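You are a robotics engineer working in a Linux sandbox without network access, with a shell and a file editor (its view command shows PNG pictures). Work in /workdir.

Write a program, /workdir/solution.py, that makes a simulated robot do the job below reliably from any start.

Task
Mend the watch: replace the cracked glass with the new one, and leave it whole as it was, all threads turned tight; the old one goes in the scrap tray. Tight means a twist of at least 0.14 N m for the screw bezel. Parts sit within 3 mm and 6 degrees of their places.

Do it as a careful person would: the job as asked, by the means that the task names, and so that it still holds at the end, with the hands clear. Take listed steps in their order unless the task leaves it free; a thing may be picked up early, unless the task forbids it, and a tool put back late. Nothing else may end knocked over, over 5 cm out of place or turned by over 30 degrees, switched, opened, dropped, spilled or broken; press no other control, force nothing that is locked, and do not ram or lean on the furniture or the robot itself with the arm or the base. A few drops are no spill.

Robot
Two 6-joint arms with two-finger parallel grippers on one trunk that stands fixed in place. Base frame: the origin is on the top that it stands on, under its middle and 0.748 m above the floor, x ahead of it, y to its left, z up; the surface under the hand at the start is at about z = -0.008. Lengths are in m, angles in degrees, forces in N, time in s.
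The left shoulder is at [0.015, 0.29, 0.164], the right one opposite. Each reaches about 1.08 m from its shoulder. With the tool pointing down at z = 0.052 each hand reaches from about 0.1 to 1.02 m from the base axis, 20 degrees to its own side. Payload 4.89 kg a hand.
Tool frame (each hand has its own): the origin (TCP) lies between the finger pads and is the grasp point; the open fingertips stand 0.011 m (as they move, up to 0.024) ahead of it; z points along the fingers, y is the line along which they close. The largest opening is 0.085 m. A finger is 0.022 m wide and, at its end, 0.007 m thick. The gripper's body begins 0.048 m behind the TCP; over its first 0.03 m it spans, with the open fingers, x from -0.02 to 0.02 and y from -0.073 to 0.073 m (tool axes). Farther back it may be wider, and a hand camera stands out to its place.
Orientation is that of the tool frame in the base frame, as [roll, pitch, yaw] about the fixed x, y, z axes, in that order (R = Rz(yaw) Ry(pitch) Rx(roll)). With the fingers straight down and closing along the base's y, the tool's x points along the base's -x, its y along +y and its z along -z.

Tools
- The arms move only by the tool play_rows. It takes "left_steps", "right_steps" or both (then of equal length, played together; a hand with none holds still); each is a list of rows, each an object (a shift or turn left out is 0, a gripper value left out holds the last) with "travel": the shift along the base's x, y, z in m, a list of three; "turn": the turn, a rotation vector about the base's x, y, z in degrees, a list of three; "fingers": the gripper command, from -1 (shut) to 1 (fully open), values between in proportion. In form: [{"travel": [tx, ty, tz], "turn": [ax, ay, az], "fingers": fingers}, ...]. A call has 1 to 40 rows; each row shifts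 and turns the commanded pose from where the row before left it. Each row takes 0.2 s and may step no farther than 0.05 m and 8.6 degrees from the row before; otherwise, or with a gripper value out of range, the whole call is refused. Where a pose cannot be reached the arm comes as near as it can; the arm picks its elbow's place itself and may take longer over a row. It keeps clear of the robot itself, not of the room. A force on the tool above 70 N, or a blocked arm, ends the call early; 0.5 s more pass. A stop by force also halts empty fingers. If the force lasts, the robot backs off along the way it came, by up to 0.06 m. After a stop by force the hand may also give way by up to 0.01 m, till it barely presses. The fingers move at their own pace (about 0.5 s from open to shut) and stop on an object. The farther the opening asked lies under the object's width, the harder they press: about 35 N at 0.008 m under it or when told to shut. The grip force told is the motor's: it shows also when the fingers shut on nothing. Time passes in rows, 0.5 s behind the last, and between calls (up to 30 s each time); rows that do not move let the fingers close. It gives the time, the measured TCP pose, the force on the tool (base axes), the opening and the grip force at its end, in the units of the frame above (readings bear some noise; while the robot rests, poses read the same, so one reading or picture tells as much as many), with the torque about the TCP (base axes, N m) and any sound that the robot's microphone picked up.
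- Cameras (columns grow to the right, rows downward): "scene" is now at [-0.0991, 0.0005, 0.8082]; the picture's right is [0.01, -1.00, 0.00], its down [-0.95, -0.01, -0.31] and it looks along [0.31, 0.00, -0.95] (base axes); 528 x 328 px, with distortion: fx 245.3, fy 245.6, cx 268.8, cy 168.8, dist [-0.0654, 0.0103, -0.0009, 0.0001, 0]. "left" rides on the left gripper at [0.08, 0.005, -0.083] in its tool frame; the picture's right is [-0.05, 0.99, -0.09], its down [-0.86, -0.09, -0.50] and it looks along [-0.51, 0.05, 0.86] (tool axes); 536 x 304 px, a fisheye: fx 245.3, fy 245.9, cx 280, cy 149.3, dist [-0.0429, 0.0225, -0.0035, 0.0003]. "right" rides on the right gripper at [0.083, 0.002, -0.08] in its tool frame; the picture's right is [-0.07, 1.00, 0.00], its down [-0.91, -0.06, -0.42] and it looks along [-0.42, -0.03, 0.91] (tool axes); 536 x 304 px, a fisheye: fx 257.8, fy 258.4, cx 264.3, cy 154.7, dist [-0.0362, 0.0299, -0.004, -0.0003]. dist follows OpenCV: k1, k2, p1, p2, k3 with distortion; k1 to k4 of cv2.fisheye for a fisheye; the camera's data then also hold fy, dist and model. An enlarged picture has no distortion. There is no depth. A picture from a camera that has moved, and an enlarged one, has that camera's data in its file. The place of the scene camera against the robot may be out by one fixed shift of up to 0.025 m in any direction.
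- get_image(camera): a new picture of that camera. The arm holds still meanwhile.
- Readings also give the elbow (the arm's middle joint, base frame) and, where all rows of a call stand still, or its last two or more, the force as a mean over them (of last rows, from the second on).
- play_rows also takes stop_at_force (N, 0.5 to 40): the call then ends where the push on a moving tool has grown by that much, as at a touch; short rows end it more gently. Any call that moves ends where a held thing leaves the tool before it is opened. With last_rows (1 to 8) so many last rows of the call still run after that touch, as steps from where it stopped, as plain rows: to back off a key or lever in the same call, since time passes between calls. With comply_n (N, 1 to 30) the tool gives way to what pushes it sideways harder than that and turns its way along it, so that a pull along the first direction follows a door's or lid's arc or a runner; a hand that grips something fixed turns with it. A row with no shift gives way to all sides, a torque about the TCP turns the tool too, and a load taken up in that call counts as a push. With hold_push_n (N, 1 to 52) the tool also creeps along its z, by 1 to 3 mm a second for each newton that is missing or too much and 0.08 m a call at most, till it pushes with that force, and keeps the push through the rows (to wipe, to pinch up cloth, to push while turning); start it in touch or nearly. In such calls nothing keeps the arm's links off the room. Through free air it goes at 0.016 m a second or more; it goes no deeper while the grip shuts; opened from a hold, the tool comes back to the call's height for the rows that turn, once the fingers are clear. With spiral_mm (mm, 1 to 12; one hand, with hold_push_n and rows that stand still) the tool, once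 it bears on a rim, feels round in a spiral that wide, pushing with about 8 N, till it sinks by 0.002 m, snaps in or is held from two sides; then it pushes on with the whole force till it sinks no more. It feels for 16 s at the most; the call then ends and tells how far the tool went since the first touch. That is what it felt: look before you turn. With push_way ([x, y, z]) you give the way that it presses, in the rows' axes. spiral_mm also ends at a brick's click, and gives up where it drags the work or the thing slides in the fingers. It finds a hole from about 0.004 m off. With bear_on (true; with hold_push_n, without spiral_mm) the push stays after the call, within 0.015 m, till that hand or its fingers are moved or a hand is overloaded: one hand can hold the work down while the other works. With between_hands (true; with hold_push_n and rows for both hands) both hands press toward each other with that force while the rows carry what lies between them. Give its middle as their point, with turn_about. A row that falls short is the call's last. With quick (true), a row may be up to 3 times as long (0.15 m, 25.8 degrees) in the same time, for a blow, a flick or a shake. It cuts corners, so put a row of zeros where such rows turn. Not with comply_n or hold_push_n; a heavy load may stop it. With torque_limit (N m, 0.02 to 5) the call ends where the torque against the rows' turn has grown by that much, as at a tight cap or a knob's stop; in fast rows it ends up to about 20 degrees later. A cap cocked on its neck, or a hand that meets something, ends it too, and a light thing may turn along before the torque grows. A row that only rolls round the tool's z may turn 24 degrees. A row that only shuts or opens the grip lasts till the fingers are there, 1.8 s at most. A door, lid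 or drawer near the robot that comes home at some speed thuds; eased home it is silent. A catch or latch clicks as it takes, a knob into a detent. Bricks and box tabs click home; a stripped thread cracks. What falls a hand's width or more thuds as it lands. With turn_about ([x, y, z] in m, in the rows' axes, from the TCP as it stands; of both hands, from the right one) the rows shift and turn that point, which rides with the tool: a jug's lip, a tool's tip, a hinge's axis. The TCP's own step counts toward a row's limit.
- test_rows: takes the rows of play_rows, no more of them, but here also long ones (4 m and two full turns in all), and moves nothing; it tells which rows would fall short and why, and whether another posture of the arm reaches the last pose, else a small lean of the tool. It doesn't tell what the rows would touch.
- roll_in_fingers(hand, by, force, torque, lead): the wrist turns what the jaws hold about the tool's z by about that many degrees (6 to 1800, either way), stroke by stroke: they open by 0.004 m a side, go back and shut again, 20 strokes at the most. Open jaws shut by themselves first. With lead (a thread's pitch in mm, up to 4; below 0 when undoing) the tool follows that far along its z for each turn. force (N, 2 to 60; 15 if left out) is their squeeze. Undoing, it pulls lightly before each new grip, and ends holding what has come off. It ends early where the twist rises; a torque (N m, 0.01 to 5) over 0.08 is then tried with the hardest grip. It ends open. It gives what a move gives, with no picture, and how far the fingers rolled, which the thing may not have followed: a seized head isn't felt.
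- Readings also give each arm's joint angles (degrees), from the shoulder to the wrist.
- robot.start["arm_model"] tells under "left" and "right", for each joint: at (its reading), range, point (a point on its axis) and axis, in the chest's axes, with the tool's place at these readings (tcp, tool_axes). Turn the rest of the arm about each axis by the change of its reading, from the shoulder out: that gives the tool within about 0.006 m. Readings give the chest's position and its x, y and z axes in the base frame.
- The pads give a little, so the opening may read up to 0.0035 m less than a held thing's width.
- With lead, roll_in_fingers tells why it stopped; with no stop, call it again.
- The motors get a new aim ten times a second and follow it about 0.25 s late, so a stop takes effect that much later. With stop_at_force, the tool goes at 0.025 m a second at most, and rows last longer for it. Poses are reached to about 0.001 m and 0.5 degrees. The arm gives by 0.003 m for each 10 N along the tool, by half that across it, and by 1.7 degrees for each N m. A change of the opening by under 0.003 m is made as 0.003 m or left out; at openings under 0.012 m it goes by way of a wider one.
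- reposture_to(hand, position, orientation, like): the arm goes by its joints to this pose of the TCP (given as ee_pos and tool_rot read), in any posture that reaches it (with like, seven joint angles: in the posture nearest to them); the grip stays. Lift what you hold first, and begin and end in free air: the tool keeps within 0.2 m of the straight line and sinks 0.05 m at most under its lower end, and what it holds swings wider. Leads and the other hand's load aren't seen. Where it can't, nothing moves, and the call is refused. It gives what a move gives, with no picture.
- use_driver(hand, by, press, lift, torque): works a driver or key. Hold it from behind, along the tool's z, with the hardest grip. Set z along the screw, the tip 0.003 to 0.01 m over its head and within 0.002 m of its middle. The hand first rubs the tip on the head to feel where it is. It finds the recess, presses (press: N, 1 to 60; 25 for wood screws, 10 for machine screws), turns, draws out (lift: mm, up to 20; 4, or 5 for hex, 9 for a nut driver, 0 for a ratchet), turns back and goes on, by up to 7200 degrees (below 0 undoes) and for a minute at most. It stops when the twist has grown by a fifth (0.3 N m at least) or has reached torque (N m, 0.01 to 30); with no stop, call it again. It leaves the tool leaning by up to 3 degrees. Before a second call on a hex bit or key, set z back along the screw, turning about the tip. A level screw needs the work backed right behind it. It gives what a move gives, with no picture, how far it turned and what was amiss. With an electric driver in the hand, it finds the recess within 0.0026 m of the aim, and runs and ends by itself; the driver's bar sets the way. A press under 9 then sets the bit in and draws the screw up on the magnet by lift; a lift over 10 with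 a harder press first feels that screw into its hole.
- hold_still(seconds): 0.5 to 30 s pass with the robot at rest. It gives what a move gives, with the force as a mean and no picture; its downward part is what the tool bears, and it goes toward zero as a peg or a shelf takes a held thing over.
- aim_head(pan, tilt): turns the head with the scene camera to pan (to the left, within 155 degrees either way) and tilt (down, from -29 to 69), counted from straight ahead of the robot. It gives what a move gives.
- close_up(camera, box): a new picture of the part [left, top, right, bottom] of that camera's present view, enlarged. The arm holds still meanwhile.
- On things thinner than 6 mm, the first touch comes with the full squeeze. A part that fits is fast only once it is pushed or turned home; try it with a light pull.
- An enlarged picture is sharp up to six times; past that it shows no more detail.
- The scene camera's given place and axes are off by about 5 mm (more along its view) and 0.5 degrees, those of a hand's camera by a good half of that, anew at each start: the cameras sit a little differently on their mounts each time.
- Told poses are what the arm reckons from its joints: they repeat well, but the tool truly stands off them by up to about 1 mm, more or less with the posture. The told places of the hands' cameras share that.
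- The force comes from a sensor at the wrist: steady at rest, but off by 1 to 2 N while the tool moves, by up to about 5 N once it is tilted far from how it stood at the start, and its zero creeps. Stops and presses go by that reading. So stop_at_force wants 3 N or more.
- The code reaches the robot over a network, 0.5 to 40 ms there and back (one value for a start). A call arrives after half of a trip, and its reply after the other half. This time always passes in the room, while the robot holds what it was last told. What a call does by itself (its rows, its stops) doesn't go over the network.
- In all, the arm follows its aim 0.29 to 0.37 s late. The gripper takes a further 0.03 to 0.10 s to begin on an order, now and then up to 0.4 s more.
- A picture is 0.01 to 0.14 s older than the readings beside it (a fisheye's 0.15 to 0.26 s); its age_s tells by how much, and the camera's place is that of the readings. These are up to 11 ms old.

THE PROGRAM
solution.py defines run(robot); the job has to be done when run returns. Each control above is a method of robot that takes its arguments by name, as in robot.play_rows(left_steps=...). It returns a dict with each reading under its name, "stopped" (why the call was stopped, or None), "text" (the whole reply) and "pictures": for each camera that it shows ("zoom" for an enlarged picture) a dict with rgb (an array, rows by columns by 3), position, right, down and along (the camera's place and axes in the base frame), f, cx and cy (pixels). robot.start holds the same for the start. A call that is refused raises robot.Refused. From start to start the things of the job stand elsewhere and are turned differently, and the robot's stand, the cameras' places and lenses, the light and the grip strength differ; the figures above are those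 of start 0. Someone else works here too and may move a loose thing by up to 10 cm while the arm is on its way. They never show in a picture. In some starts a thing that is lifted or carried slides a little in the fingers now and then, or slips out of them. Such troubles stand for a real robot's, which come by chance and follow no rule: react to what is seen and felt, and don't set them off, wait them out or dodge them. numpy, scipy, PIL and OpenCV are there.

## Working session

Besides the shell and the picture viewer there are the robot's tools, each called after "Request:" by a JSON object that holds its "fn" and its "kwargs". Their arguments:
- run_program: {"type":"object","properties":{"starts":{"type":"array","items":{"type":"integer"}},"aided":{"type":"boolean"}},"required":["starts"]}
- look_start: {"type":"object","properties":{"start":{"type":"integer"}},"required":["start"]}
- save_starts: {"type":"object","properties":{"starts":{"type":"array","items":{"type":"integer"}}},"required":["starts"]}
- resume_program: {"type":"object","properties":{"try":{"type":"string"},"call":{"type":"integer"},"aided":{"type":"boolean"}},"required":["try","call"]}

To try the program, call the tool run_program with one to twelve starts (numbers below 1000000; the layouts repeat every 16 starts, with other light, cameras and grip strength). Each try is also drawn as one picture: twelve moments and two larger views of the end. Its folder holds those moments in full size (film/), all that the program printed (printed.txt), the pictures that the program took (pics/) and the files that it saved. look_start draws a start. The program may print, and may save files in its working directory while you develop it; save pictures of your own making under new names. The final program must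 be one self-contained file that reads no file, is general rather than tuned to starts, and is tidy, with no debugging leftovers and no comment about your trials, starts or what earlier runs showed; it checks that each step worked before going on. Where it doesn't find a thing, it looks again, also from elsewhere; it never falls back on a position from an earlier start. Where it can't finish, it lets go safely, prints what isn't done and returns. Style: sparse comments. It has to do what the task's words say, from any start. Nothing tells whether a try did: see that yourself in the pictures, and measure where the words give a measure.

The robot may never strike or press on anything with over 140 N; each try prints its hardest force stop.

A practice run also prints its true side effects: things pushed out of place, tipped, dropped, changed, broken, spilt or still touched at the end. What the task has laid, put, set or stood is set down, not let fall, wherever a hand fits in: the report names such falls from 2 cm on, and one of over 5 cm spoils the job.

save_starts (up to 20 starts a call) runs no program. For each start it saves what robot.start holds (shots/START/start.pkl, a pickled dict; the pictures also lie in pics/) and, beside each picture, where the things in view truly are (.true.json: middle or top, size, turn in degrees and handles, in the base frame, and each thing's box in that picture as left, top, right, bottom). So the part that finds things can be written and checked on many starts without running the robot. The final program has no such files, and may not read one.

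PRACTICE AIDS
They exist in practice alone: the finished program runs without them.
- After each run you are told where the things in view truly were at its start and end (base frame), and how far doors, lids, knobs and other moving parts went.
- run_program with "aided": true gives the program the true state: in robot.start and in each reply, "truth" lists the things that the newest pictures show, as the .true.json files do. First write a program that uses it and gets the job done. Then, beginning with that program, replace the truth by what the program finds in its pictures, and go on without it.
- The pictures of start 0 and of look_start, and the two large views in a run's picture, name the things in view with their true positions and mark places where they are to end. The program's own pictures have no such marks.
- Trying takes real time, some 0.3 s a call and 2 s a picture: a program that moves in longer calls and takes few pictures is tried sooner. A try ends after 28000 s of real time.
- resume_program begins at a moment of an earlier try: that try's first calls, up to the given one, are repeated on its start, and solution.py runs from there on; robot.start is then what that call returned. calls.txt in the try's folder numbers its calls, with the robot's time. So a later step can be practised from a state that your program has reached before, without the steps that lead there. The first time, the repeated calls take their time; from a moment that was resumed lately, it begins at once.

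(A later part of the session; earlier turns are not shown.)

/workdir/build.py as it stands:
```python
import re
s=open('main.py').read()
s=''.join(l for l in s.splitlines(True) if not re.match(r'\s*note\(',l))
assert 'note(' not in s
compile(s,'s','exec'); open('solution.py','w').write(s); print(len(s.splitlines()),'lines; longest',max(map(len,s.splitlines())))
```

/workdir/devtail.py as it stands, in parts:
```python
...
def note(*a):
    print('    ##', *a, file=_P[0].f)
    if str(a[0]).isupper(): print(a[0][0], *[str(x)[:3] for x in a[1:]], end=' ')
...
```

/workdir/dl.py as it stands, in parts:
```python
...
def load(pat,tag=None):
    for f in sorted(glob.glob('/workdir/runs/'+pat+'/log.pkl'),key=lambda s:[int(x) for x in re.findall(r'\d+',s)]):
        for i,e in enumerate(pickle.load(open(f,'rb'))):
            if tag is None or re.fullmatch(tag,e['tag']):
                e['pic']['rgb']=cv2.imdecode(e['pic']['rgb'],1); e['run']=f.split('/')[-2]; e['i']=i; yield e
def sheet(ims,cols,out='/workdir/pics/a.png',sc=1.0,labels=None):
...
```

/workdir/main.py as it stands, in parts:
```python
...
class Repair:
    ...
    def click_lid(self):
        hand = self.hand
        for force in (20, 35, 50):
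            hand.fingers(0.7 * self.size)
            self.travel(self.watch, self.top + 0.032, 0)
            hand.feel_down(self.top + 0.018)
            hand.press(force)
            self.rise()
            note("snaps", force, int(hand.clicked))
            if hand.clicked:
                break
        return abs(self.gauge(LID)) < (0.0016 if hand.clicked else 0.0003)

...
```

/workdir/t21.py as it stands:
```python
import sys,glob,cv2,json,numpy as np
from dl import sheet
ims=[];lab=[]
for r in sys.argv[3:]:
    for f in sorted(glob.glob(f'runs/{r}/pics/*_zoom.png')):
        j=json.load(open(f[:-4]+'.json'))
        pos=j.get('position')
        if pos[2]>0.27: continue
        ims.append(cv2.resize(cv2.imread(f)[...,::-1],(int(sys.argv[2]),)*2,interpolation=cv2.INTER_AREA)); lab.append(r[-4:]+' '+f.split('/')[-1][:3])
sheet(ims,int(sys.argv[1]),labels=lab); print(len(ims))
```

Request:
{"fn": "run_program", "kwargs": {"starts": [4012,4013,4014,4015,4016,4017,4018,4019,4020,4021,4022,4027]}}

```text
start 4012: the program ran to its end; ended at 768 s after 503 calls; force stops 0; side effects: none; picture: runs/069_start4012/film.png
truly, at the start (base frame, m): new glass middle [0.262, -0.004, 0.005], turned 3.0 degrees; watch lid middle [0.167, 0.115, 0.041], turned -94.0 degrees; cracked glass middle [0.167, 0.115, 0.039], turned -94.0 degrees; scrap tray top [0.168, -0.169, 0.004], turned -103.0 degrees; leaflet middle [0.454, 0.018, 0.123], turned -78.0 degrees
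truly, at the end (base frame, m): new glass middle [0.167, 0.115, 0.039], turned 3.0 degrees; sealing ring middle [0.167, 0.115, 0.038], turned -78.0 degrees; screw bezel middle [0.167, 0.115, 0.038], turned -4.0 degrees; watch lid middle [0.167, 0.115, 0.041], turned -94.0 degrees; cracked glass middle [0.17, -0.165, 0.009], turned -83.0 degrees; scrap tray top [0.168, -0.169, 0.004], turned -103.0 degrees; leaflet middle [0.454, 0.018, 0.123], turned -78.0 degrees; scrap tray middle [0.168, -0.169, 0.009], turned -103.0 degrees; lens rest middle [0.306, -0.94, 0.009], turned -94.0 degrees; white frame middle [0.198, -0.933, 0.02], turned -94.0 degrees; frame rest middle [0.196, -0.933, 0.007], turned -94.0 degrees
The watch is mended.

start 4013: the program ran to its end; ended at 1403 s after 979 calls; force stops 0; side effects: none; picture: runs/069_start4013/film.png
truly, at the start (base frame, m): new glass middle [0.048, -0.165, 0.001], turned -107.0 degrees; sealing ring middle [0.159, 0.021, 0.034], turned -95.0 degrees; watch lid middle [0.159, 0.021, 0.036], turned -95.0 degrees; cracked glass middle [0.159, 0.021, 0.035], turned -95.0 degrees; scrap tray top [0.213, -0.192, -0.001], turned -17.0 degrees; leaflet middle [0.469, -0.042, 0.125], turned -102.0 degrees; scrap tray middle [0.213, -0.192, 0.004], turned -17.0 degrees
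truly, at the end (base frame, m): new glass middle [0.158, 0.021, 0.035], turned -115.0 degrees; sealing ring middle [0.159, 0.021, 0.034], turned 8.0 degrees; screw bezel middle [0.159, 0.021, 0.034], turned 39.0 degrees; watch lid middle [0.159, 0.021, 0.036], turned -173.0 degrees; cracked glass middle [0.212, -0.187, 0.005], turned 10.0 degrees; scrap tray top [0.213, -0.192, -0.001], turned -17.0 degrees; scrap tray middle [0.213, -0.192, 0.004], turned -17.0 degrees; leaflet middle [0.469, -0.042, 0.125], turned -102.0 degrees; lens rest middle [0.274, -1.037, 0.005], turned -95.0 degrees
The watch is mended.

start 4014: the program ran to its end; ended at 796 s after 532 calls; force stops 0; side effects: none; picture: runs/069_start4014/film.png
truly, at the start (base frame, m): new glass middle [0.267, 0.08, -0.003], turned 27.0 degrees; watch lid middle [0.178, 0.11, 0.036], turned -83.0 degrees; cracked glass middle [0.178, 0.11, 0.034], turned -83.0 degrees; scrap tray top [0.226, -0.166, -0.005], turned -95.0 degrees; leaflet middle [0.499, 0.137, 0.129], turned -64.0 degrees; scrap tray middle [0.226, -0.166, 0.0], turned -95.0 degrees
truly, at the end (base frame, m): new glass middle [0.178, 0.111, 0.034], turned 27.0 degrees; sealing ring middle [0.178, 0.111, 0.033], turned -68.0 degrees; screw bezel middle [0.178, 0.11, 0.034], turned 76.0 degrees; watch lid middle [0.178, 0.11, 0.036], turned -83.0 degrees; cracked glass middle [0.227, -0.163, 0.001], turned -83.0 degrees; scrap tray top [0.226, -0.166, -0.005], turned -95.0 degrees; leaflet middle [0.499, 0.137, 0.129], turned -64.0 degrees; scrap tray middle [0.226, -0.166, 0.0], turned -95.0 degrees; white frame middle [0.394, -0.917, 0.011], turned -83.0 degrees; frame rest middle [0.392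, -0.917, -0.002], turned -83.0 degrees; lens rest middle [0.502, -0.905, 0.0], turned -83.0 degrees
The watch is mended.

start 4015: the program ran to its end; ended at 862 s after 540 calls; force stops 0; side effects: none; picture: runs/069_start4015/film.png
truly, at the start (base frame, m): new glass middle [0.203, 0.007, -0.003], turned -141.0 degrees; watch lid middle [0.164, 0.117, 0.032], turned -95.0 degrees; cracked glass middle [0.164, 0.117, 0.031], turned -95.0 degrees; scrap tray top [0.118, -0.126, -0.005], turned -104.0 degrees; leaflet middle [0.458, 0.074, 0.118], turned -85.0 degrees
truly, at the end (base frame, m): new glass middle [0.165, 0.117, 0.031], turned -140.0 degrees; sealing ring middle [0.165, 0.117, 0.03], turned -59.0 degrees; screw bezel middle [0.164, 0.117, 0.03], turned -34.0 degrees; watch lid middle [0.164, 0.117, 0.032], turned -95.0 degrees; cracked glass middle [0.122, -0.123, 0.001], turned -70.0 degrees; scrap tray top [0.118, -0.126, -0.005], turned -104.0 degrees; leaflet middle [0.458, 0.074, 0.118], turned -85.0 degrees; scrap tray middle [0.118, -0.126, 0.0], turned -104.0 degrees; lens rest middle [0.278, -0.941, 0.001], turned -95.0 degrees; white frame middle [0.171, -0.932, 0.012], turned -95.0 degrees; frame rest middle [0.169, -0.932, -0.001], turned -95.0 degrees
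The watch is mended.

start 4016: the program ran to its end; ended at 907 s after 576 calls; force stops 0; side effects: none; picture: runs/069_start4016/film.png
truly, at the start (base frame, m): new glass middle [0.167, 0.01, -0.003], turned -59.0 degrees; watch lid middle [0.097, 0.059, 0.033], turned -84.0 degrees; cracked glass middle [0.097, 0.059, 0.032], turned -84.0 degrees; scrap tray top [0.119, -0.2, -0.005], turned -163.0 degrees; leaflet middle [0.437, -0.044, 0.126], turned -95.0 degrees
truly, at the end (base frame, m): new glass middle [0.097, 0.059, 0.032], turned -59.0 degrees; sealing ring middle [0.097, 0.059, 0.031], turned -32.0 degrees; screw bezel middle [0.097, 0.059, 0.031], turned -71.0 degrees; watch lid middle [0.097, 0.059, 0.033], turned -84.0 degrees; cracked glass middle [0.118, -0.202, 0.001], turned 52.0 degrees; scrap tray top [0.119, -0.2, -0.005], turned -163.0 degrees; scrap tray middle [0.119, -0.2, 0.0], turned -163.0 degrees; leaflet middle [0.437, -0.044, 0.126], turned -95.0 degrees; white frame middle [0.3, -0.97, 0.012], turned -84.0 degrees; lens rest middle [0.408, -0.959, 0.002], turned -84.0 degrees; frame rest middle [0.298, -0.971, -0.001], turned -84.0 degrees
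The watch is mended.

start 4017: the program ran to its end; ended at 922 s after 674 calls; force stops 0; side effects: none; picture: runs/069_start4017/film.png
truly, at the start (base frame, m): new glass middle [0.066, 0.176, 0.004], turned -165.0 degrees; watch lid middle [0.106, 0.076, 0.041], turned -89.0 degrees; scrap tray top [0.12, -0.207, 0.002], turned -96.0 degrees; leaflet middle [0.365, -0.05, 0.129], turned -86.0 degrees
truly, at the end (base frame, m): new glass middle [0.106, 0.076, 0.039], turned -136.0 degrees; sealing ring middle [0.105, 0.076, 0.038], turned -31.0 degrees; screw bezel middle [0.106, 0.076, 0.039], turned -54.0 degrees; watch lid middle [0.106, 0.076, 0.041], turned -88.0 degrees; cracked glass middle [0.126, -0.204, 0.008], turned -43.0 degrees; scrap tray top [0.12, -0.207, 0.002], turned -96.0 degrees; leaflet middle [0.365, -0.05, 0.129], turned -86.0 degrees; scrap tray middle [0.12, -0.207, 0.007], turned -96.0 degrees; lens rest middle [0.333, -0.964, 0.007], turned -89.0 degrees; white frame middle [0.225, -0.967, 0.02], turned -89.0 degrees; frame rest middle [0.223, -0.967, 0.006], turned -89.0 degrees
The watch is mended.

start 4018: the program ran to its end; ended at 842 s after 541 calls; force stops 0; side effects: none; picture: runs/069_start4018/film.png
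truly, at the start (base frame, m): new glass middle [0.11, -0.012, 0.005], turned 168.0 degrees; watch lid middle [0.164, 0.111, 0.04], turned -88.0 degrees; cracked glass middle [0.164, 0.111, 0.039], turned -88.0 degrees; scrap tray top [0.184, -0.187, 0.003], turned -105.0 degrees; leaflet middle [0.432, 0.18, 0.138], turned -105.0 degrees
truly, at the end (base frame, m): new glass middle [0.164, 0.111, 0.039], turned 168.0 degrees; sealing ring middle [0.163, 0.111, 0.038], turned -54.0 degrees; screw bezel middle [0.164, 0.111, 0.038], turned -56.0 degrees; watch lid middle [0.164, 0.111, 0.04], turned -85.0 degrees; cracked glass middle [0.185, -0.185, 0.009], turned -65.0 degrees; scrap tray top [0.184, -0.187, 0.003], turned -105.0 degrees; leaflet middle [0.432, 0.18, 0.138], turned -105.0 degrees; scrap tray middle [0.184, -0.187, 0.009], turned -105.0 degrees; white frame middle [0.296, -0.929, 0.019], turned -88.0 degrees; lens rest middle [0.404, -0.926, 0.009], turned -88.0 degrees; frame rest middle [0.294, -0.93, 0.006], turned -88.0 degrees
The watch is mended.

start 4019: the program ran to its end; ended at 820 s after 548 calls; force stops 0; side effects: none; picture: runs/069_start4019/film.png
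truly, at the start (base frame, m): new glass middle [0.274, -0.037, -0.004], turned 148.0 degrees; watch lid middle [0.165, 0.156, 0.031], turned -88.0 degrees; cracked glass middle [0.165, 0.156, 0.03], turned -88.0 degrees; scrap tray top [0.191, -0.131, -0.006], turned -82.0 degrees; leaflet middle [0.524, 0.114, 0.133], turned -73.0 degrees
truly, at the end (base frame, m): new glass middle [0.165, 0.156, 0.03], turned 148.0 degrees; sealing ring middle [0.165, 0.156, 0.029], turned -44.0 degrees; screw bezel middle [0.165, 0.156, 0.029], turned -53.0 degrees; watch lid middle [0.165, 0.156, 0.031], turned -90.0 degrees; cracked glass middle [0.194, -0.128, -0.001], turned -49.0 degrees; scrap tray top [0.191, -0.131, -0.006], turned -82.0 degrees; scrap tray middle [0.191, -0.131, -0.001], turned -82.0 degrees; leaflet middle [0.524, 0.114, 0.133], turned -73.0 degrees; white frame middle [0.3, -0.885, 0.011], turned -88.0 degrees; lens rest middle [0.408, -0.881, 0.0], turned -88.0 degrees; frame rest middle [0.298, -0.885, -0.002], turned -88.0 degrees
The watch is mended.

start 4020: the program ran to its end; ended at 838 s after 618 calls; force stops 0; side effects: none; picture: runs/069_start4020/film.png
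truly, at the start (base frame, m): new glass middle [0.21, 0.168, -0.001], turned -158.0 degrees; sealing ring middle [0.191, 0.055, 0.035], turned -95.0 degrees; watch lid middle [0.191, 0.055, 0.038], turned -95.0 degrees; cracked glass middle [0.191, 0.055, 0.037], turned -95.0 degrees; scrap tray top [0.167, -0.139, -0.003], turned 146.0 degrees; leaflet middle [0.452, -0.083, 0.136], turned -81.0 degrees
truly, at the end (base frame, m): new glass middle [0.192, 0.055, 0.037], turned -146.0 degrees; sealing ring middle [0.191, 0.055, 0.035], turned -71.0 degrees; screw bezel middle [0.191, 0.055, 0.036], turned 89.0 degrees; watch lid middle [0.191, 0.055, 0.038], turned -96.0 degrees; cracked glass middle [0.17, -0.137, 0.003], turned -53.0 degrees; scrap tray top [0.167, -0.139, -0.003], turned 146.0 degrees; scrap tray middle [0.167, -0.139, 0.002], turned 146.0 degrees; leaflet middle [0.452, -0.083, 0.136], turned -81.0 degrees; lens rest middle [0.297, -1.005, 0.002], turned -95.0 degrees; white frame middle [0.19, -0.995, 0.013], turned -95.0 degrees
The watch is mended.

start 4021: the program ran to its end; ended at 825 s after 512 calls; force stops 0; side effects: none; picture: runs/069_start4021/film.png
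truly, at the start (base frame, m): new glass middle [0.267, 0.049, -0.001], turned 111.0 degrees; watch lid middle [0.163, 0.142, 0.034], turned -84.0 degrees; scrap tray top [0.216, -0.125, -0.002], turned -84.0 degrees; leaflet middle [0.437, 0.209, 0.135], turned -80.0 degrees
truly, at the end (base frame, m): new glass middle [0.163, 0.143, 0.033], turned 110.0 degrees; sealing ring middle [0.164, 0.142, 0.032], turned -69.0 degrees; screw bezel middle [0.163, 0.142, 0.032], turned 11.0 degrees; watch lid middle [0.163, 0.142, 0.034], turned -84.0 degrees; cracked glass middle [0.217, -0.124, 0.003], turned -77.0 degrees; scrap tray top [0.216, -0.125, -0.002], turned -84.0 degrees; leaflet middle [0.437, 0.209, 0.135], turned -80.0 degrees; scrap tray middle [0.216, -0.125, 0.002], turned -84.0 degrees; white frame middle [0.363, -0.887, 0.015], turned -84.0 degrees; frame rest middle [0.361, -0.887, 0.002], turned -84.0 degrees; lens rest middle [0.471, -0.877, 0.004], turned -84.0 degrees
The watch is mended.

start 4022: the program ran to its end; ended at 881 s after 574 calls; force stops 0; side effects: none; picture: runs/069_start4022/film.png
truly, at the start (base frame, m): new glass middle [0.165, 0.071, 0.006], turned -9.0 degrees; watch lid middle [0.094, 0.115, 0.042], turned -97.0 degrees; cracked glass middle [0.094, 0.115, 0.041], turned -97.0 degrees; scrap tray top [0.115, -0.11, 0.004], turned 30.0 degrees; leaflet middle [0.38, 0.096, 0.136], turned -108.0 degrees
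truly, at the end (base frame, m): new glass middle [0.094, 0.115, 0.041], turned -8.0 degrees; sealing ring middle [0.094, 0.115, 0.04], turned -53.0 degrees; screw bezel middle [0.094, 0.115, 0.04], turned -82.0 degrees; watch lid middle [0.094, 0.115, 0.042], turned -100.0 degrees; cracked glass middle [0.118, -0.107, 0.01], turned -88.0 degrees; scrap tray top [0.115, -0.11, 0.004], turned 30.0 degrees; scrap tray middle [0.115, -0.11, 0.009], turned 30.0 degrees; leaflet middle [0.38, 0.096, 0.136], turned -108.0 degrees; lens rest middle [0.179, -0.946, 0.009], turned -97.0 degrees
The watch is mended.

start 4027: the program ran to its end; ended at 839 s after 536 calls; force stops 0; side effects: none; picture: runs/069_start4027/film.png
truly, at the start (base frame, m): new glass middle [0.257, 0.044, 0.004], turned 126.0 degrees; sealing ring middle [0.204, -0.07, 0.036], turned 97.0 degrees; watch lid middle [0.204, -0.07, 0.038], turned 97.0 degrees; cracked glass middle [0.204, -0.07, 0.037], turned 97.0 degrees; scrap tray top [0.163, 0.232, 0.002], turned 91.0 degrees; scrap tray middle [0.163, 0.232, 0.008], turned 91.0 degrees
truly, at the end (base frame, m): new glass middle [0.205, -0.07, 0.037], turned 126.0 degrees; sealing ring middle [0.205, -0.07, 0.036], turned 119.0 degrees; screw bezel middle [0.204, -0.07, 0.036], turned -144.0 degrees; watch lid middle [0.204, -0.07, 0.038], turned 97.0 degrees; cracked glass middle [0.165, 0.228, 0.008], turned 122.0 degrees; scrap tray top [0.163, 0.232, 0.002], turned 91.0 degrees; scrap tray middle [0.163, 0.232, 0.008], turned 91.0 degrees; leaflet middle [-0.171, -0.037, 0.129], turned 95.0 degrees
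The watch is mended.
```

```bash
cd /workdir && for d in runs/069_*; do python - "$d" <<'EOF'
import sys,glob,json
d=sys.argv[1]; n=0; hi=0
for f in sorted(glob.glob(d+'/pics/*_zoom.json')):
    if json.load(open(f))['position'][2]<=0.27: n+=1
    else: hi+=1
print(d[-4:],n,hi,len(glob.glob(d+'/pics/*_left.json'))+len(glob.glob(d+'/pics/*_right.json')),end=' | ')
EOF
done; sed -i 's/for f in sorted(glob.glob(f.runs\/{r}\/pics\/\*_zoom.png.)):/for f in sorted(glob.glob(f"runs\/{r}\/pics\/*_zoom.png"),key=lambda s:int(s.split("\/")[-1].split("_")[0]))[5:]:/' t21.py; python t21.py 13 118 069_start4013 069_start4017 069_start4020; cmp solution.py final_v7.py && echo same
```

```text
4012 18 24 11 | 4013 36 42 36 | 4014 19 24 12 | 4015 22 24 11 | 4016 26 24 12 | 4017 26 24 12 | 4018 22 24 11 | 4019 24 24 11 | 4020 21 24 13 | 4021 18 24 11 | 4022 25 24 11 | 4027 20 24 12 | 68
same
```

View /workdir/pics/a.png

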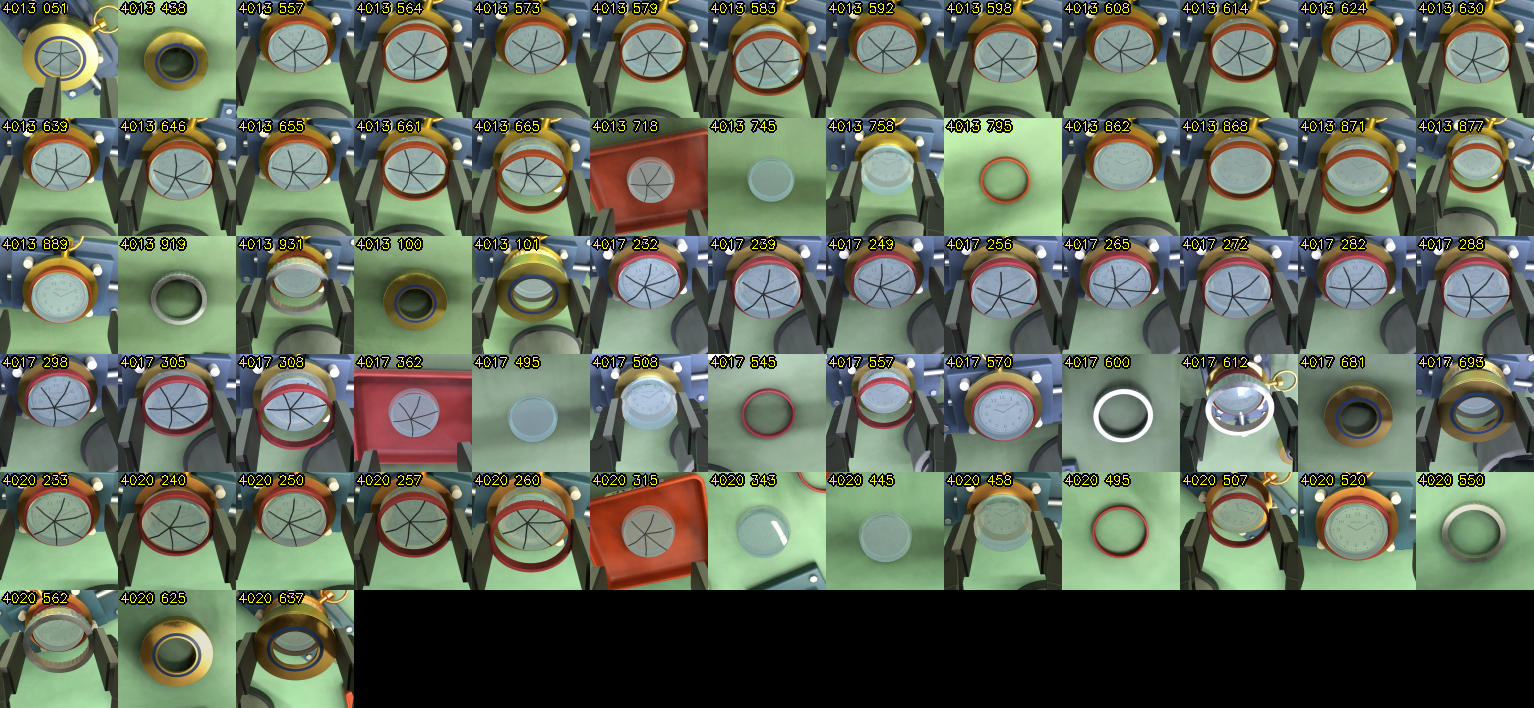

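```bash
cd /workdir && python - <<'EOF'
import glob,json,cv2
from dl import sheet
fs=[f for f in sorted(glob.glob('runs/069_start4013/pics/*_zoom.png'),key=lambda s:int(s.split('/')[-1].split('_')[0])) if json.load(open(f[:-4]+'.json'))['position'][2]>0.27][:18]
fs=fs[0::3]+fs[2::3]
sheet([cv2.resize(cv2.imread(f)[...,::-1],(250,250),interpolation=cv2.INTER_AREA) for f in fs],6,labels=[f.split('/')[-1][:3] for f in fs])
EOF
```

```text
(no output)
```

View /workdir/pics/a.png

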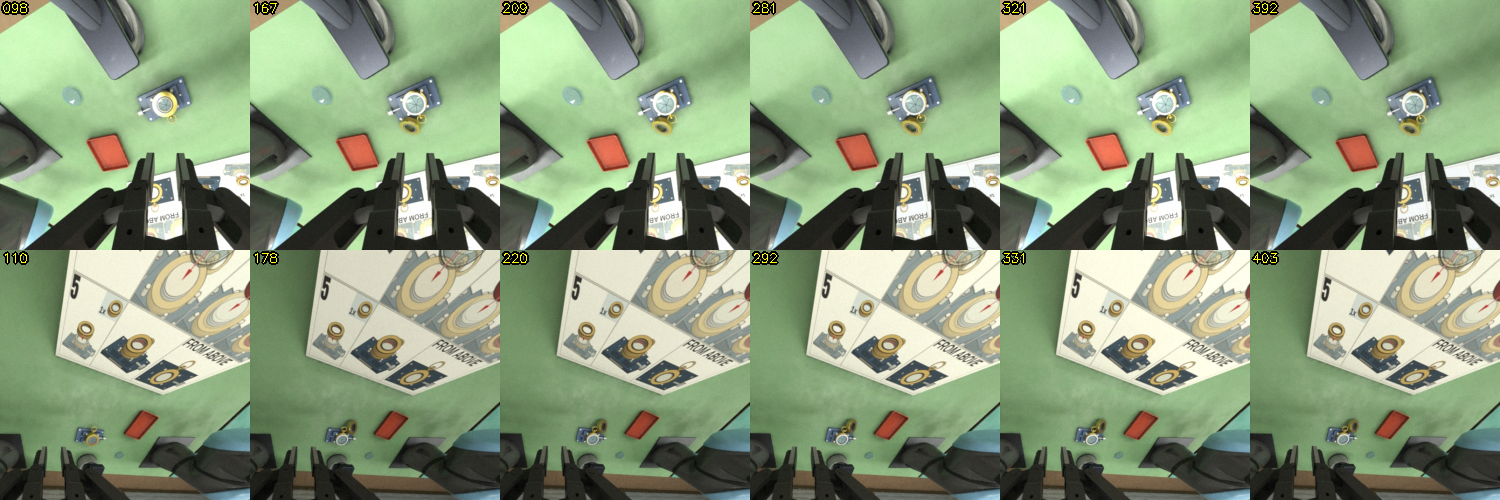

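Request:
{"fn": "run_program", "kwargs": {"starts": [4023,4024,4025,4026]}}

```text
start 4023: the program ran to its end; ended at 787 s after 510 calls; force stops 0; side effects: none; picture: runs/070_start4023/film.png
truly, at the start (base frame, m): new glass middle [0.193, -0.049, -0.004], turned 57.0 degrees; sealing ring middle [0.191, 0.141, 0.031], turned -95.0 degrees; watch lid middle [0.191, 0.141, 0.034], turned -95.0 degrees; cracked glass middle [0.191, 0.141, 0.032], turned -95.0 degrees; scrap tray top [0.187, -0.146, -0.006], turned -89.0 degrees; leaflet middle [0.435, 0.088, 0.117], turned -85.0 degrees; scrap tray middle [0.187, -0.146, -0.001], turned -89.0 degrees
truly, at the end (base frame, m): 
The watch is mended.

start 4024: the program ran to its end; ended at 799 s after 543 calls; force stops 0; side effects: none; picture: runs/070_start4024/film.png
truly, at the start (base frame, m): new glass middle [0.137, 0.003, -0.001], turned 32.0 degrees; watch lid middle [0.136, 0.148, 0.038], turned -84.0 degrees; cracked glass middle [0.136, 0.148, 0.037], turned -84.0 degrees; scrap tray top [0.178, -0.148, -0.002], turned -93.0 degrees; leaflet middle [0.416, 0.049, 0.116], turned -69.0 degrees
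truly, at the end (base frame, m): new glass middle [0.136, 0.149, 0.037], turned 32.0 degrees; sealing ring middle [0.136, 0.148, 0.035], turned -84.0 degrees; screw bezel middle [0.136, 0.148, 0.036], turned -21.0 degrees; watch lid middle [0.136, 0.148, 0.038], turned -80.0 degrees; cracked glass middle [0.181, -0.146, 0.004], turned -69.0 degrees; scrap tray top [0.178, -0.148, -0.002], turned -93.0 degrees; leaflet middle [0.416, 0.049, 0.116], turned -69.0 degrees; scrap tray middle [0.178, -0.148, 0.003], turned -93.0 degrees; white frame middle [0.35, -0.879, 0.015], turned -84.0 degrees; frame rest middle [0.348, -0.879, 0.001], turned -84.0 degrees; lens rest middle [0.458, -0.867, 0.003], turned -84.0 degrees
The watch is mended.

start 4025: the program ran to its end; ended at 874 s after 540 calls; force stops 0; side effects: none; picture: runs/070_start4025/film.png
truly, at the start (base frame, m): new glass middle [0.284, -0.009, -0.004], turned -99.0 degrees; watch lid middle [0.196, 0.131, 0.034], turned -97.0 degrees; cracked glass middle [0.196, 0.131, 0.033], turned -97.0 degrees; scrap tray top [0.17, -0.138, -0.006], turned -92.0 degrees; leaflet middle [0.551, -0.034, 0.134], turned -90.0 degrees; scrap tray middle [0.17, -0.138, -0.001], turned -92.0 degrees
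truly, at the end (base frame, m): new glass middle [0.196, 0.131, 0.033], turned -99.0 degrees; sealing ring middle [0.196, 0.131, 0.031], turned -62.0 degrees; screw bezel middle [0.196, 0.131, 0.032], turned 31.0 degrees; watch lid middle [0.196, 0.131, 0.034], turned -96.0 degrees; cracked glass middle [0.174, -0.134, 0.0], turned -75.0 degrees; scrap tray top [0.17, -0.138, -0.006], turned -92.0 degrees; scrap tray middle [0.17, -0.138, -0.001], turned -92.0 degrees; leaflet middle [0.551, -0.034, 0.134], turned -90.0 degrees; lens rest middle [0.28, -0.931, 0.0], turned -97.0 degrees; white frame middle [0.173, -0.918, 0.011], turned -97.0 degrees; frame rest middle [0.171, -0.918, -0.002], turned -97.0 degrees
The watch is mended.

start 4026: the program ran to its end; ended at 776 s after 515 calls; force stops 0; side effects: none; picture: runs/070_start4026/film.png
truly, at the start (base frame, m): new glass middle [0.194, 0.026, 0.0], turned 10.0 degrees; watch lid middle [0.154, 0.125, 0.037], turned -92.0 degrees; cracked glass middle [0.154, 0.125, 0.036], turned -92.0 degrees; scrap tray top [0.12, -0.18, -0.001], turned -109.0 degrees; leaflet middle [0.481, 0.082, 0.135], turned -88.0 degrees
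truly, at the end (base frame, m): new glass middle [0.154, 0.125, 0.036], turned 10.0 degrees; sealing ring middle [0.154, 0.125, 0.035], turned -77.0 degrees; screw bezel middle [0.154, 0.125, 0.035], turned 73.0 degrees; watch lid middle [0.154, 0.126, 0.039], turned -90.0 degrees; cracked glass middle [0.123, -0.176, 0.004], turned -92.0 degrees; scrap tray top [0.12, -0.18, -0.001], turned -109.0 degrees; leaflet middle [0.481, 0.082, 0.135], turned -88.0 degrees; scrap tray middle [0.12, -0.18, 0.004], turned -109.0 degrees; lens rest middle [0.324, -0.926, 0.004], turned -92.0 degrees; white frame middle [0.216, -0.922, 0.015], turned -92.0 degrees; frame rest middle [0.214, -0.922, 0.002], turned -92.0 degrees
The watch is mended.
```

```bash
cd /workdir && cmp solution.py final_v7.py && echo same; grep -c "note(\|truth\|open(" solution.py; python - <<'EOF'
import ast,re
s=open('/workdir/solution.py').read(); t=ast.parse(s)
names=[n.name for n in ast.walk(t) if isinstance(n,(ast.FunctionDef,ast.ClassDef))]+[x.id for n in t.body if isinstance(n,ast.Assign) for x in n.targets]
print('unused:',[n for n in set(names) if len(re.findall(r'\b'+n+r'\b',s))<2])
EOF
python t21.py 13 100 070_start4023 070_start4024 070_start4025 070_start4026; python - <<'EOF'
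import cv2,numpy as np
a=cv2.imread('/workdir/pics/a.png'); f=cv2.imread('/workdir/runs/070_start4023/film.png')[740:1000,140:460]
f=cv2.resize(f,(int(320*a.shape[0]/260*0.7),int(a.shape[0]*0.7))); p=np.zeros((a.shape[0],f.shape[1],3),np.uint8); p[:f.shape[0]]=f
cv2.imwrite('/workdir/pics/a.png',np.hstack([a,p]))
EOF
```

```text
same
0
unused: ['run']
58
```

View /workdir/pics/a.png

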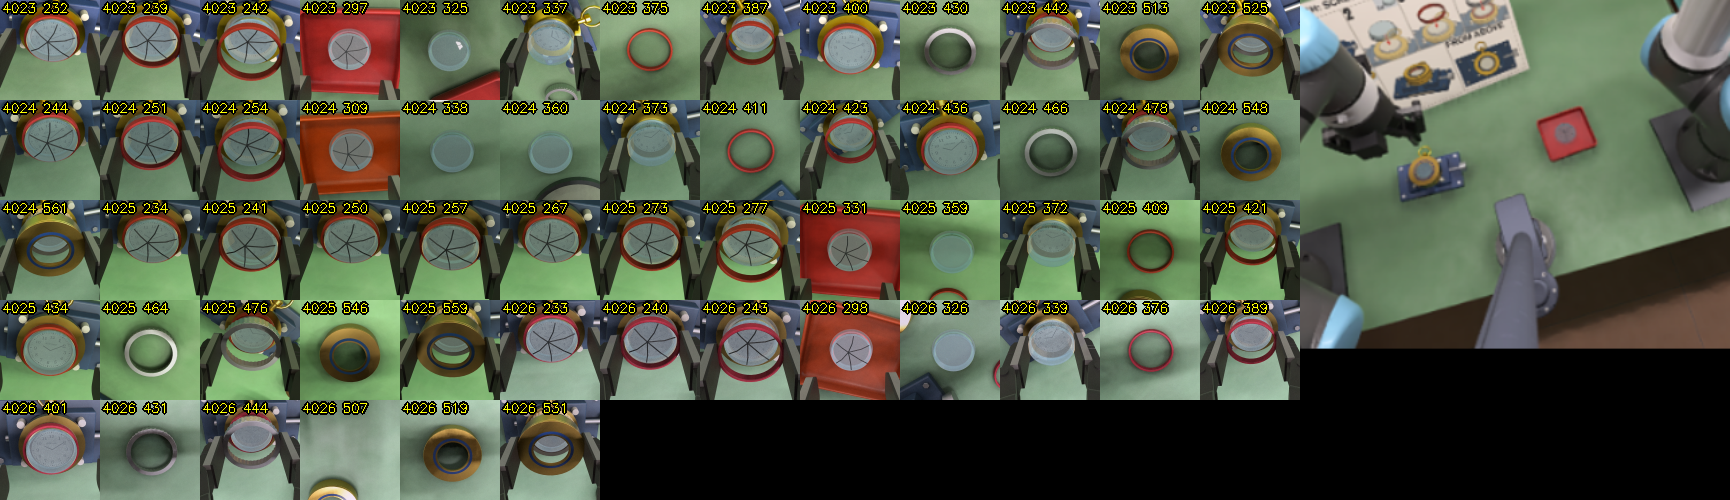

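```bash
cd /workdir && sed -i 's/(0.0016 if hand.clicked else 0.0003)/(0.0008 if hand.clicked else 0.0003)/' main.py && python build.py && diff solution.py final_v7.py; cp main.py main_v8.py; cp solution.py final_v8.py
```

```text
1149 lines; longest 133
1100c1100
<         return abs(self.gauge(LID)) < (0.0008 if hand.clicked else 0.0003)
---
>         return abs(self.gauge(LID)) < (0.0016 if hand.clicked else 0.0003)
```

Request:
{"fn": "run_program", "kwargs": {"starts": [5000,5001,5002,5003,5004,5005,5006,5007,5008,5009,5010,5012]}}

```text
start 5000: the program ran to its end; ended at 792 s after 517 calls; force stops 0; side effects: none; picture: runs/071_start5000/film.png
truly, at the start (base frame, m): new glass middle [0.137, 0.003, -0.001], turned 32.0 degrees; sealing ring middle [0.136, 0.148, 0.035], turned -84.0 degrees; watch lid middle [0.136, 0.148, 0.038], turned -84.0 degrees; cracked glass middle [0.136, 0.148, 0.037], turned -84.0 degrees; scrap tray top [0.178, -0.148, -0.002], turned -93.0 degrees; leaflet middle [0.416, 0.049, 0.116], turned -69.0 degrees
truly, at the end (base frame, m): new glass middle [0.136, 0.149, 0.037], turned 32.0 degrees; sealing ring middle [0.136, 0.148, 0.035], turned -68.0 degrees; screw bezel middle [0.136, 0.148, 0.036], turned -40.0 degrees; watch lid middle [0.136, 0.148, 0.038], turned -82.0 degrees; cracked glass middle [0.18, -0.146, 0.004], turned -73.0 degrees; scrap tray top [0.178, -0.148, -0.002], turned -93.0 degrees; leaflet middle [0.416, 0.049, 0.116], turned -69.0 degrees; scrap tray middle [0.178, -0.148, 0.003], turned -93.0 degrees; white frame middle [0.35, -0.879, 0.015], turned -84.0 degrees; frame rest middle [0.348, -0.879, 0.001], turned -84.0 degrees; lens rest middle [0.458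, -0.867, 0.003], turned -84.0 degrees
The watch is mended.

start 5001: the program ran to its end; ended at 809 s after 511 calls; force stops 0; side effects: none; picture: runs/071_start5001/film.png
truly, at the start (base frame, m): new glass middle [0.284, -0.009, -0.004], turned -99.0 degrees; watch lid middle [0.196, 0.131, 0.034], turned -97.0 degrees; cracked glass middle [0.196, 0.131, 0.033], turned -97.0 degrees; scrap tray top [0.17, -0.138, -0.006], turned -92.0 degrees; leaflet middle [0.551, -0.034, 0.134], turned -90.0 degrees
truly, at the end (base frame, m): new glass middle [0.196, 0.131, 0.033], turned -99.0 degrees; sealing ring middle [0.196, 0.131, 0.031], turned -82.0 degrees; screw bezel middle [0.196, 0.131, 0.032], turned 31.0 degrees; watch lid middle [0.196, 0.131, 0.034], turned -96.0 degrees; cracked glass middle [0.174, -0.134, 0.0], turned -97.0 degrees; scrap tray top [0.17, -0.138, -0.006], turned -92.0 degrees; scrap tray middle [0.17, -0.138, -0.001], turned -92.0 degrees; leaflet middle [0.551, -0.034, 0.134], turned -90.0 degrees; lens rest middle [0.28, -0.931, 0.0], turned -97.0 degrees; white frame middle [0.173, -0.918, 0.011], turned -97.0 degrees; frame rest middle [0.171, -0.918, -0.002], turned -97.0 degrees
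The watch is mended.

start 5002: the program ran to its end; ended at 892 s after 569 calls; force stops 0; side effects: none; picture: runs/071_start5002/film.png
truly, at the start (base frame, m): new glass middle [0.194, 0.026, 0.0], turned 10.0 degrees; sealing ring middle [0.154, 0.125, 0.035], turned -92.0 degrees; watch lid middle [0.154, 0.125, 0.037], turned -92.0 degrees; cracked glass middle [0.154, 0.125, 0.036], turned -92.0 degrees; scrap tray top [0.12, -0.18, -0.001], turned -109.0 degrees; leaflet middle [0.481, 0.082, 0.135], turned -88.0 degrees; scrap tray middle [0.12, -0.18, 0.004], turned -109.0 degrees
truly, at the end (base frame, m): new glass middle [0.154, 0.125, 0.036], turned 10.0 degrees; sealing ring middle [0.154, 0.125, 0.035], turned -38.0 degrees; screw bezel middle [0.154, 0.125, 0.035], turned 75.0 degrees; watch lid middle [0.154, 0.125, 0.037], turned -92.0 degrees; cracked glass middle [0.117, -0.181, 0.004], turned -36.0 degrees; scrap tray top [0.12, -0.18, -0.001], turned -109.0 degrees; leaflet middle [0.481, 0.082, 0.135], turned -88.0 degrees; scrap tray middle [0.12, -0.18, 0.004], turned -109.0 degrees; lens rest middle [0.324, -0.926, 0.004], turned -92.0 degrees; white frame middle [0.216, -0.922, 0.015], turned -92.0 degrees; frame rest middle [0.214, -0.922, 0.002], turned -92.0 degrees
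The watch is mended.

start 5003: the program ran to its end; ended at 934 s after 649 calls; force stops 0; side effects: none; picture: runs/071_start5003/film.png
truly, at the start (base frame, m): new glass middle [0.257, 0.044, 0.004], turned 126.0 degrees; watch lid middle [0.204, -0.07, 0.038], turned 97.0 degrees; cracked glass middle [0.204, -0.07, 0.037], turned 97.0 degrees; scrap tray top [0.163, 0.232, 0.002], turned 91.0 degrees
truly, at the end (base frame, m): new glass middle [0.204, -0.07, 0.037], turned 126.0 degrees; sealing ring middle [0.204, -0.07, 0.036], turned 111.0 degrees; screw bezel middle [0.204, -0.07, 0.036], turned -56.0 degrees; watch lid middle [0.204, -0.07, 0.038], turned 97.0 degrees; cracked glass middle [0.166, 0.227, 0.008], turned 97.0 degrees; scrap tray top [0.163, 0.232, 0.002], turned 91.0 degrees; scrap tray middle [0.163, 0.232, 0.008], turned 91.0 degrees; leaflet middle [-0.171, -0.037, 0.129], turned 95.0 degrees
The watch is mended.

start 5004: the program ran to its end; ended at 769 s after 508 calls; force stops 0; side effects: none; picture: runs/071_start5004/film.png
truly, at the start (base frame, m): new glass middle [0.262, -0.004, 0.005], turned 3.0 degrees; watch lid middle [0.167, 0.115, 0.041], turned -94.0 degrees; scrap tray top [0.168, -0.169, 0.004], turned -103.0 degrees; leaflet middle [0.454, 0.018, 0.123], turned -78.0 degrees
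truly, at the end (base frame, m): new glass middle [0.167, 0.115, 0.039], turned 3.0 degrees; sealing ring middle [0.166, 0.115, 0.038], turned -79.0 degrees; screw bezel middle [0.167, 0.115, 0.038], turned -8.0 degrees; watch lid middle [0.167, 0.115, 0.041], turned -94.0 degrees; cracked glass middle [0.17, -0.166, 0.009], turned -93.0 degrees; scrap tray top [0.168, -0.169, 0.004], turned -103.0 degrees; leaflet middle [0.454, 0.018, 0.123], turned -78.0 degrees; scrap tray middle [0.168, -0.169, 0.009], turned -103.0 degrees; lens rest middle [0.306, -0.94, 0.009], turned -94.0 degrees; white frame middle [0.198, -0.933, 0.02], turned -94.0 degrees; frame rest middle [0.196, -0.933, 0.007], turned -94.0 degrees
The watch is mended.

start 5005: the program ran to its end; ended at 932 s after 644 calls; force stops 0; side effects: none; picture: runs/071_start5005/film.png
truly, at the start (base frame, m): new glass middle [0.048, -0.165, 0.001], turned -107.0 degrees; sealing ring middle [0.159, 0.021, 0.034], turned -95.0 degrees; watch lid middle [0.159, 0.021, 0.036], turned -95.0 degrees; cracked glass middle [0.159, 0.021, 0.035], turned -95.0 degrees; scrap tray top [0.213, -0.192, -0.001], turned -17.0 degrees; leaflet middle [0.469, -0.042, 0.125], turned -102.0 degrees; scrap tray middle [0.213, -0.192, 0.004], turned -17.0 degrees
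truly, at the end (base frame, m): new glass middle [0.158, 0.021, 0.035], turned -107.0 degrees; sealing ring middle [0.158, 0.021, 0.034], turned -65.0 degrees; screw bezel middle [0.159, 0.021, 0.034], turned -37.0 degrees; watch lid middle [0.159, 0.021, 0.036], turned -95.0 degrees; cracked glass middle [0.214, -0.187, 0.005], turned -11.0 degrees; scrap tray top [0.213, -0.192, -0.001], turned -17.0 degrees; scrap tray middle [0.213, -0.192, 0.004], turned -17.0 degrees; leaflet middle [0.469, -0.042, 0.125], turned -102.0 degrees; lens rest middle [0.274, -1.037, 0.005], turned -95.0 degrees
The watch is mended.

start 5006: the program ran to its end; ended at 926 s after 701 calls; force stops 1, the hardest at 105 N; side effects: none; picture: runs/071_start5006/film.png
truly, at the start (base frame, m): new glass middle [0.267, 0.08, -0.003], turned 27.0 degrees; sealing ring middle [0.178, 0.11, 0.033], turned -83.0 degrees; watch lid middle [0.178, 0.11, 0.036], turned -83.0 degrees; cracked glass middle [0.178, 0.11, 0.034], turned -83.0 degrees; scrap tray top [0.226, -0.166, -0.005], turned -95.0 degrees; leaflet middle [0.499, 0.137, 0.129], turned -64.0 degrees
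truly, at the end (base frame, m): new glass middle [0.177, 0.111, 0.034], turned 27.0 degrees; sealing ring middle [0.178, 0.111, 0.033], turned -69.0 degrees; screw bezel middle [0.178, 0.11, 0.034], turned 92.0 degrees; watch lid middle [0.178, 0.11, 0.036], turned -84.0 degrees; cracked glass middle [0.227, -0.164, 0.001], turned -66.0 degrees; scrap tray top [0.226, -0.166, -0.005], turned -95.0 degrees; leaflet middle [0.499, 0.137, 0.129], turned -64.0 degrees; scrap tray middle [0.226, -0.166, 0.0], turned -95.0 degrees; white frame middle [0.394, -0.917, 0.011], turned -83.0 degrees; frame rest middle [0.392, -0.917, -0.002], turned -83.0 degrees; lens rest middle [0.502, -0.905, 0.0], turned -83.0 degrees
The watch is mended.

start 5007: the program ran to its end; ended at 867 s after 574 calls; force stops 0; side effects: none; picture: runs/071_start5007/film.png
truly, at the start (base frame, m): new glass middle [0.203, 0.007, -0.003], turned -141.0 degrees; sealing ring middle [0.164, 0.117, 0.03], turned -95.0 degrees; watch lid middle [0.164, 0.117, 0.032], turned -95.0 degrees; cracked glass middle [0.164, 0.117, 0.031], turned -95.0 degrees; scrap tray top [0.118, -0.126, -0.005], turned -104.0 degrees; leaflet middle [0.458, 0.074, 0.118], turned -85.0 degrees
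truly, at the end (base frame, m): new glass middle [0.164, 0.117, 0.031], turned -140.0 degrees; sealing ring middle [0.164, 0.117, 0.03], turned -60.0 degrees; screw bezel middle [0.164, 0.117, 0.03], turned -24.0 degrees; watch lid middle [0.164, 0.117, 0.032], turned -96.0 degrees; cracked glass middle [0.122, -0.124, 0.001], turned -76.0 degrees; scrap tray top [0.118, -0.126, -0.005], turned -104.0 degrees; leaflet middle [0.458, 0.074, 0.118], turned -85.0 degrees; scrap tray middle [0.118, -0.126, 0.0], turned -104.0 degrees; lens rest middle [0.278, -0.941, 0.001], turned -95.0 degrees; white frame middle [0.171, -0.932, 0.012], turned -95.0 degrees; frame rest middle [0.169, -0.932, -0.001], turned -95.0 degrees
The watch is mended.

start 5008: the program ran to its end; ended at 1054 s after 658 calls; force stops 0; side effects: none; picture: runs/071_start5008/film.png
truly, at the start (base frame, m): new glass middle [0.167, 0.01, -0.003], turned -59.0 degrees; watch lid middle [0.097, 0.059, 0.033], turned -84.0 degrees; scrap tray top [0.119, -0.2, -0.005], turned -163.0 degrees; leaflet middle [0.437, -0.044, 0.126], turned -95.0 degrees
truly, at the end (base frame, m): new glass middle [0.096, 0.059, 0.032], turned -58.0 degrees; sealing ring middle [0.096, 0.059, 0.031], turned -10.0 degrees; screw bezel middle [0.097, 0.059, 0.031], turned -71.0 degrees; watch lid middle [0.097, 0.059, 0.033], turned -82.0 degrees; cracked glass middle [0.122, -0.198, 0.001], turned 78.0 degrees; scrap tray top [0.119, -0.2, -0.005], turned -163.0 degrees; scrap tray middle [0.119, -0.2, 0.0], turned -163.0 degrees; leaflet middle [0.437, -0.044, 0.126], turned -95.0 degrees; white frame middle [0.3, -0.97, 0.012], turned -84.0 degrees; lens rest middle [0.408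, -0.959, 0.002], turned -84.0 degrees; frame rest middle [0.298, -0.971, -0.001], turned -84.0 degrees
The watch is mended.

start 5009: the program ran to its end; ended at 830 s after 597 calls; force stops 0; side effects: none; picture: runs/071_start5009/film.png
truly, at the start (base frame, m): new glass middle [0.066, 0.176, 0.004], turned -165.0 degrees; watch lid middle [0.106, 0.076, 0.041], turned -89.0 degrees; cracked glass middle [0.106, 0.076, 0.039], turned -89.0 degrees; scrap tray top [0.12, -0.207, 0.002], turned -96.0 degrees; leaflet middle [0.365, -0.05, 0.129], turned -86.0 degrees
truly, at the end (base frame, m): new glass middle [0.105, 0.076, 0.039], turned -137.0 degrees; sealing ring middle [0.106, 0.076, 0.038], turned -75.0 degrees; screw bezel middle [0.106, 0.076, 0.039], turned -55.0 degrees; watch lid middle [0.106, 0.076, 0.041], turned -88.0 degrees; cracked glass middle [0.123, -0.203, 0.008], turned -86.0 degrees; scrap tray top [0.12, -0.207, 0.002], turned -96.0 degrees; leaflet middle [0.365, -0.05, 0.129], turned -86.0 degrees; scrap tray middle [0.12, -0.207, 0.007], turned -96.0 degrees; lens rest middle [0.333, -0.964, 0.007], turned -89.0 degrees; white frame middle [0.225, -0.967, 0.02], turned -89.0 degrees; frame rest middle [0.223, -0.967, 0.006], turned -89.0 degrees
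The watch is mended.

start 5010: the program ran to its end; ended at 825 s after 547 calls; force stops 0; side effects: none; picture: runs/071_start5010/film.png
truly, at the start (base frame, m): new glass middle [0.11, -0.012, 0.005], turned 168.0 degrees; sealing ring middle [0.164, 0.111, 0.038], turned -88.0 degrees; watch lid middle [0.164, 0.111, 0.04], turned -88.0 degrees; cracked glass middle [0.164, 0.111, 0.039], turned -88.0 degrees; scrap tray top [0.184, -0.187, 0.003], turned -105.0 degrees; leaflet middle [0.432, 0.18, 0.138], turned -105.0 degrees
truly, at the end (base frame, m): new glass middle [0.164, 0.111, 0.039], turned 168.0 degrees; sealing ring middle [0.164, 0.111, 0.038], turned -53.0 degrees; screw bezel middle [0.164, 0.111, 0.038], turned -62.0 degrees; watch lid middle [0.164, 0.111, 0.04], turned -88.0 degrees; cracked glass middle [0.186, -0.183, 0.009], turned -65.0 degrees; scrap tray top [0.184, -0.187, 0.003], turned -105.0 degrees; leaflet middle [0.432, 0.18, 0.138], turned -105.0 degrees; scrap tray middle [0.184, -0.187, 0.009], turned -105.0 degrees; white frame middle [0.296, -0.929, 0.019], turned -88.0 degrees; lens rest middle [0.404, -0.926, 0.009], turned -88.0 degrees; frame rest middle [0.294, -0.93, 0.006], turned -88.0 degrees
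The watch is mended.

start 5012: the program ran to its end; ended at 897 s after 620 calls; force stops 0; side effects: none; picture: runs/071_start5012/film.png
truly, at the start (base frame, m): new glass middle [0.21, 0.168, -0.001], turned -158.0 degrees; watch lid middle [0.191, 0.055, 0.038], turned -95.0 degrees; cracked glass middle [0.191, 0.055, 0.037], turned -95.0 degrees; scrap tray top [0.167, -0.139, -0.003], turned 146.0 degrees; leaflet middle [0.452, -0.083, 0.136], turned -81.0 degrees
truly, at the end (base frame, m): new glass middle [0.191, 0.054, 0.037], turned -158.0 degrees; sealing ring middle [0.191, 0.054, 0.035], turned -62.0 degrees; screw bezel middle [0.191, 0.055, 0.036], turned 88.0 degrees; watch lid middle [0.191, 0.055, 0.038], turned -96.0 degrees; cracked glass middle [0.171, -0.137, 0.003], turned -28.0 degrees; scrap tray top [0.167, -0.139, -0.003], turned 146.0 degrees; scrap tray middle [0.167, -0.139, 0.002], turned 146.0 degrees; leaflet middle [0.452, -0.083, 0.136], turned -81.0 degrees; lens rest middle [0.297, -1.005, 0.002], turned -95.0 degrees; white frame middle [0.19, -0.995, 0.013], turned -95.0 degrees
The watch is mended.
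```

```bash
cd /workdir && python - <<'EOF'
import glob,json,cv2
from dl import sheet
ims=[];lab=[]
for r in (5003,5005,5006):
    k=0
    for f in sorted(glob.glob(f'runs/071_start{r}/pics/*_zoom.png'),key=lambda s:int(s.split('/')[-1].split('_')[0]))[5:]:
        if json.load(open(f[:-4]+'.json'))['position'][2]>0.27:
            k+=1
            if k%3!=1: continue
        ims.append(cv2.resize(cv2.imread(f)[...,::-1],(116,116),interpolation=cv2.INTER_AREA)); lab.append(f'{r%10} '+f.split('/')[-1][:3])
sheet(ims,14,labels=lab)
EOF
```

```text
(no output)
```

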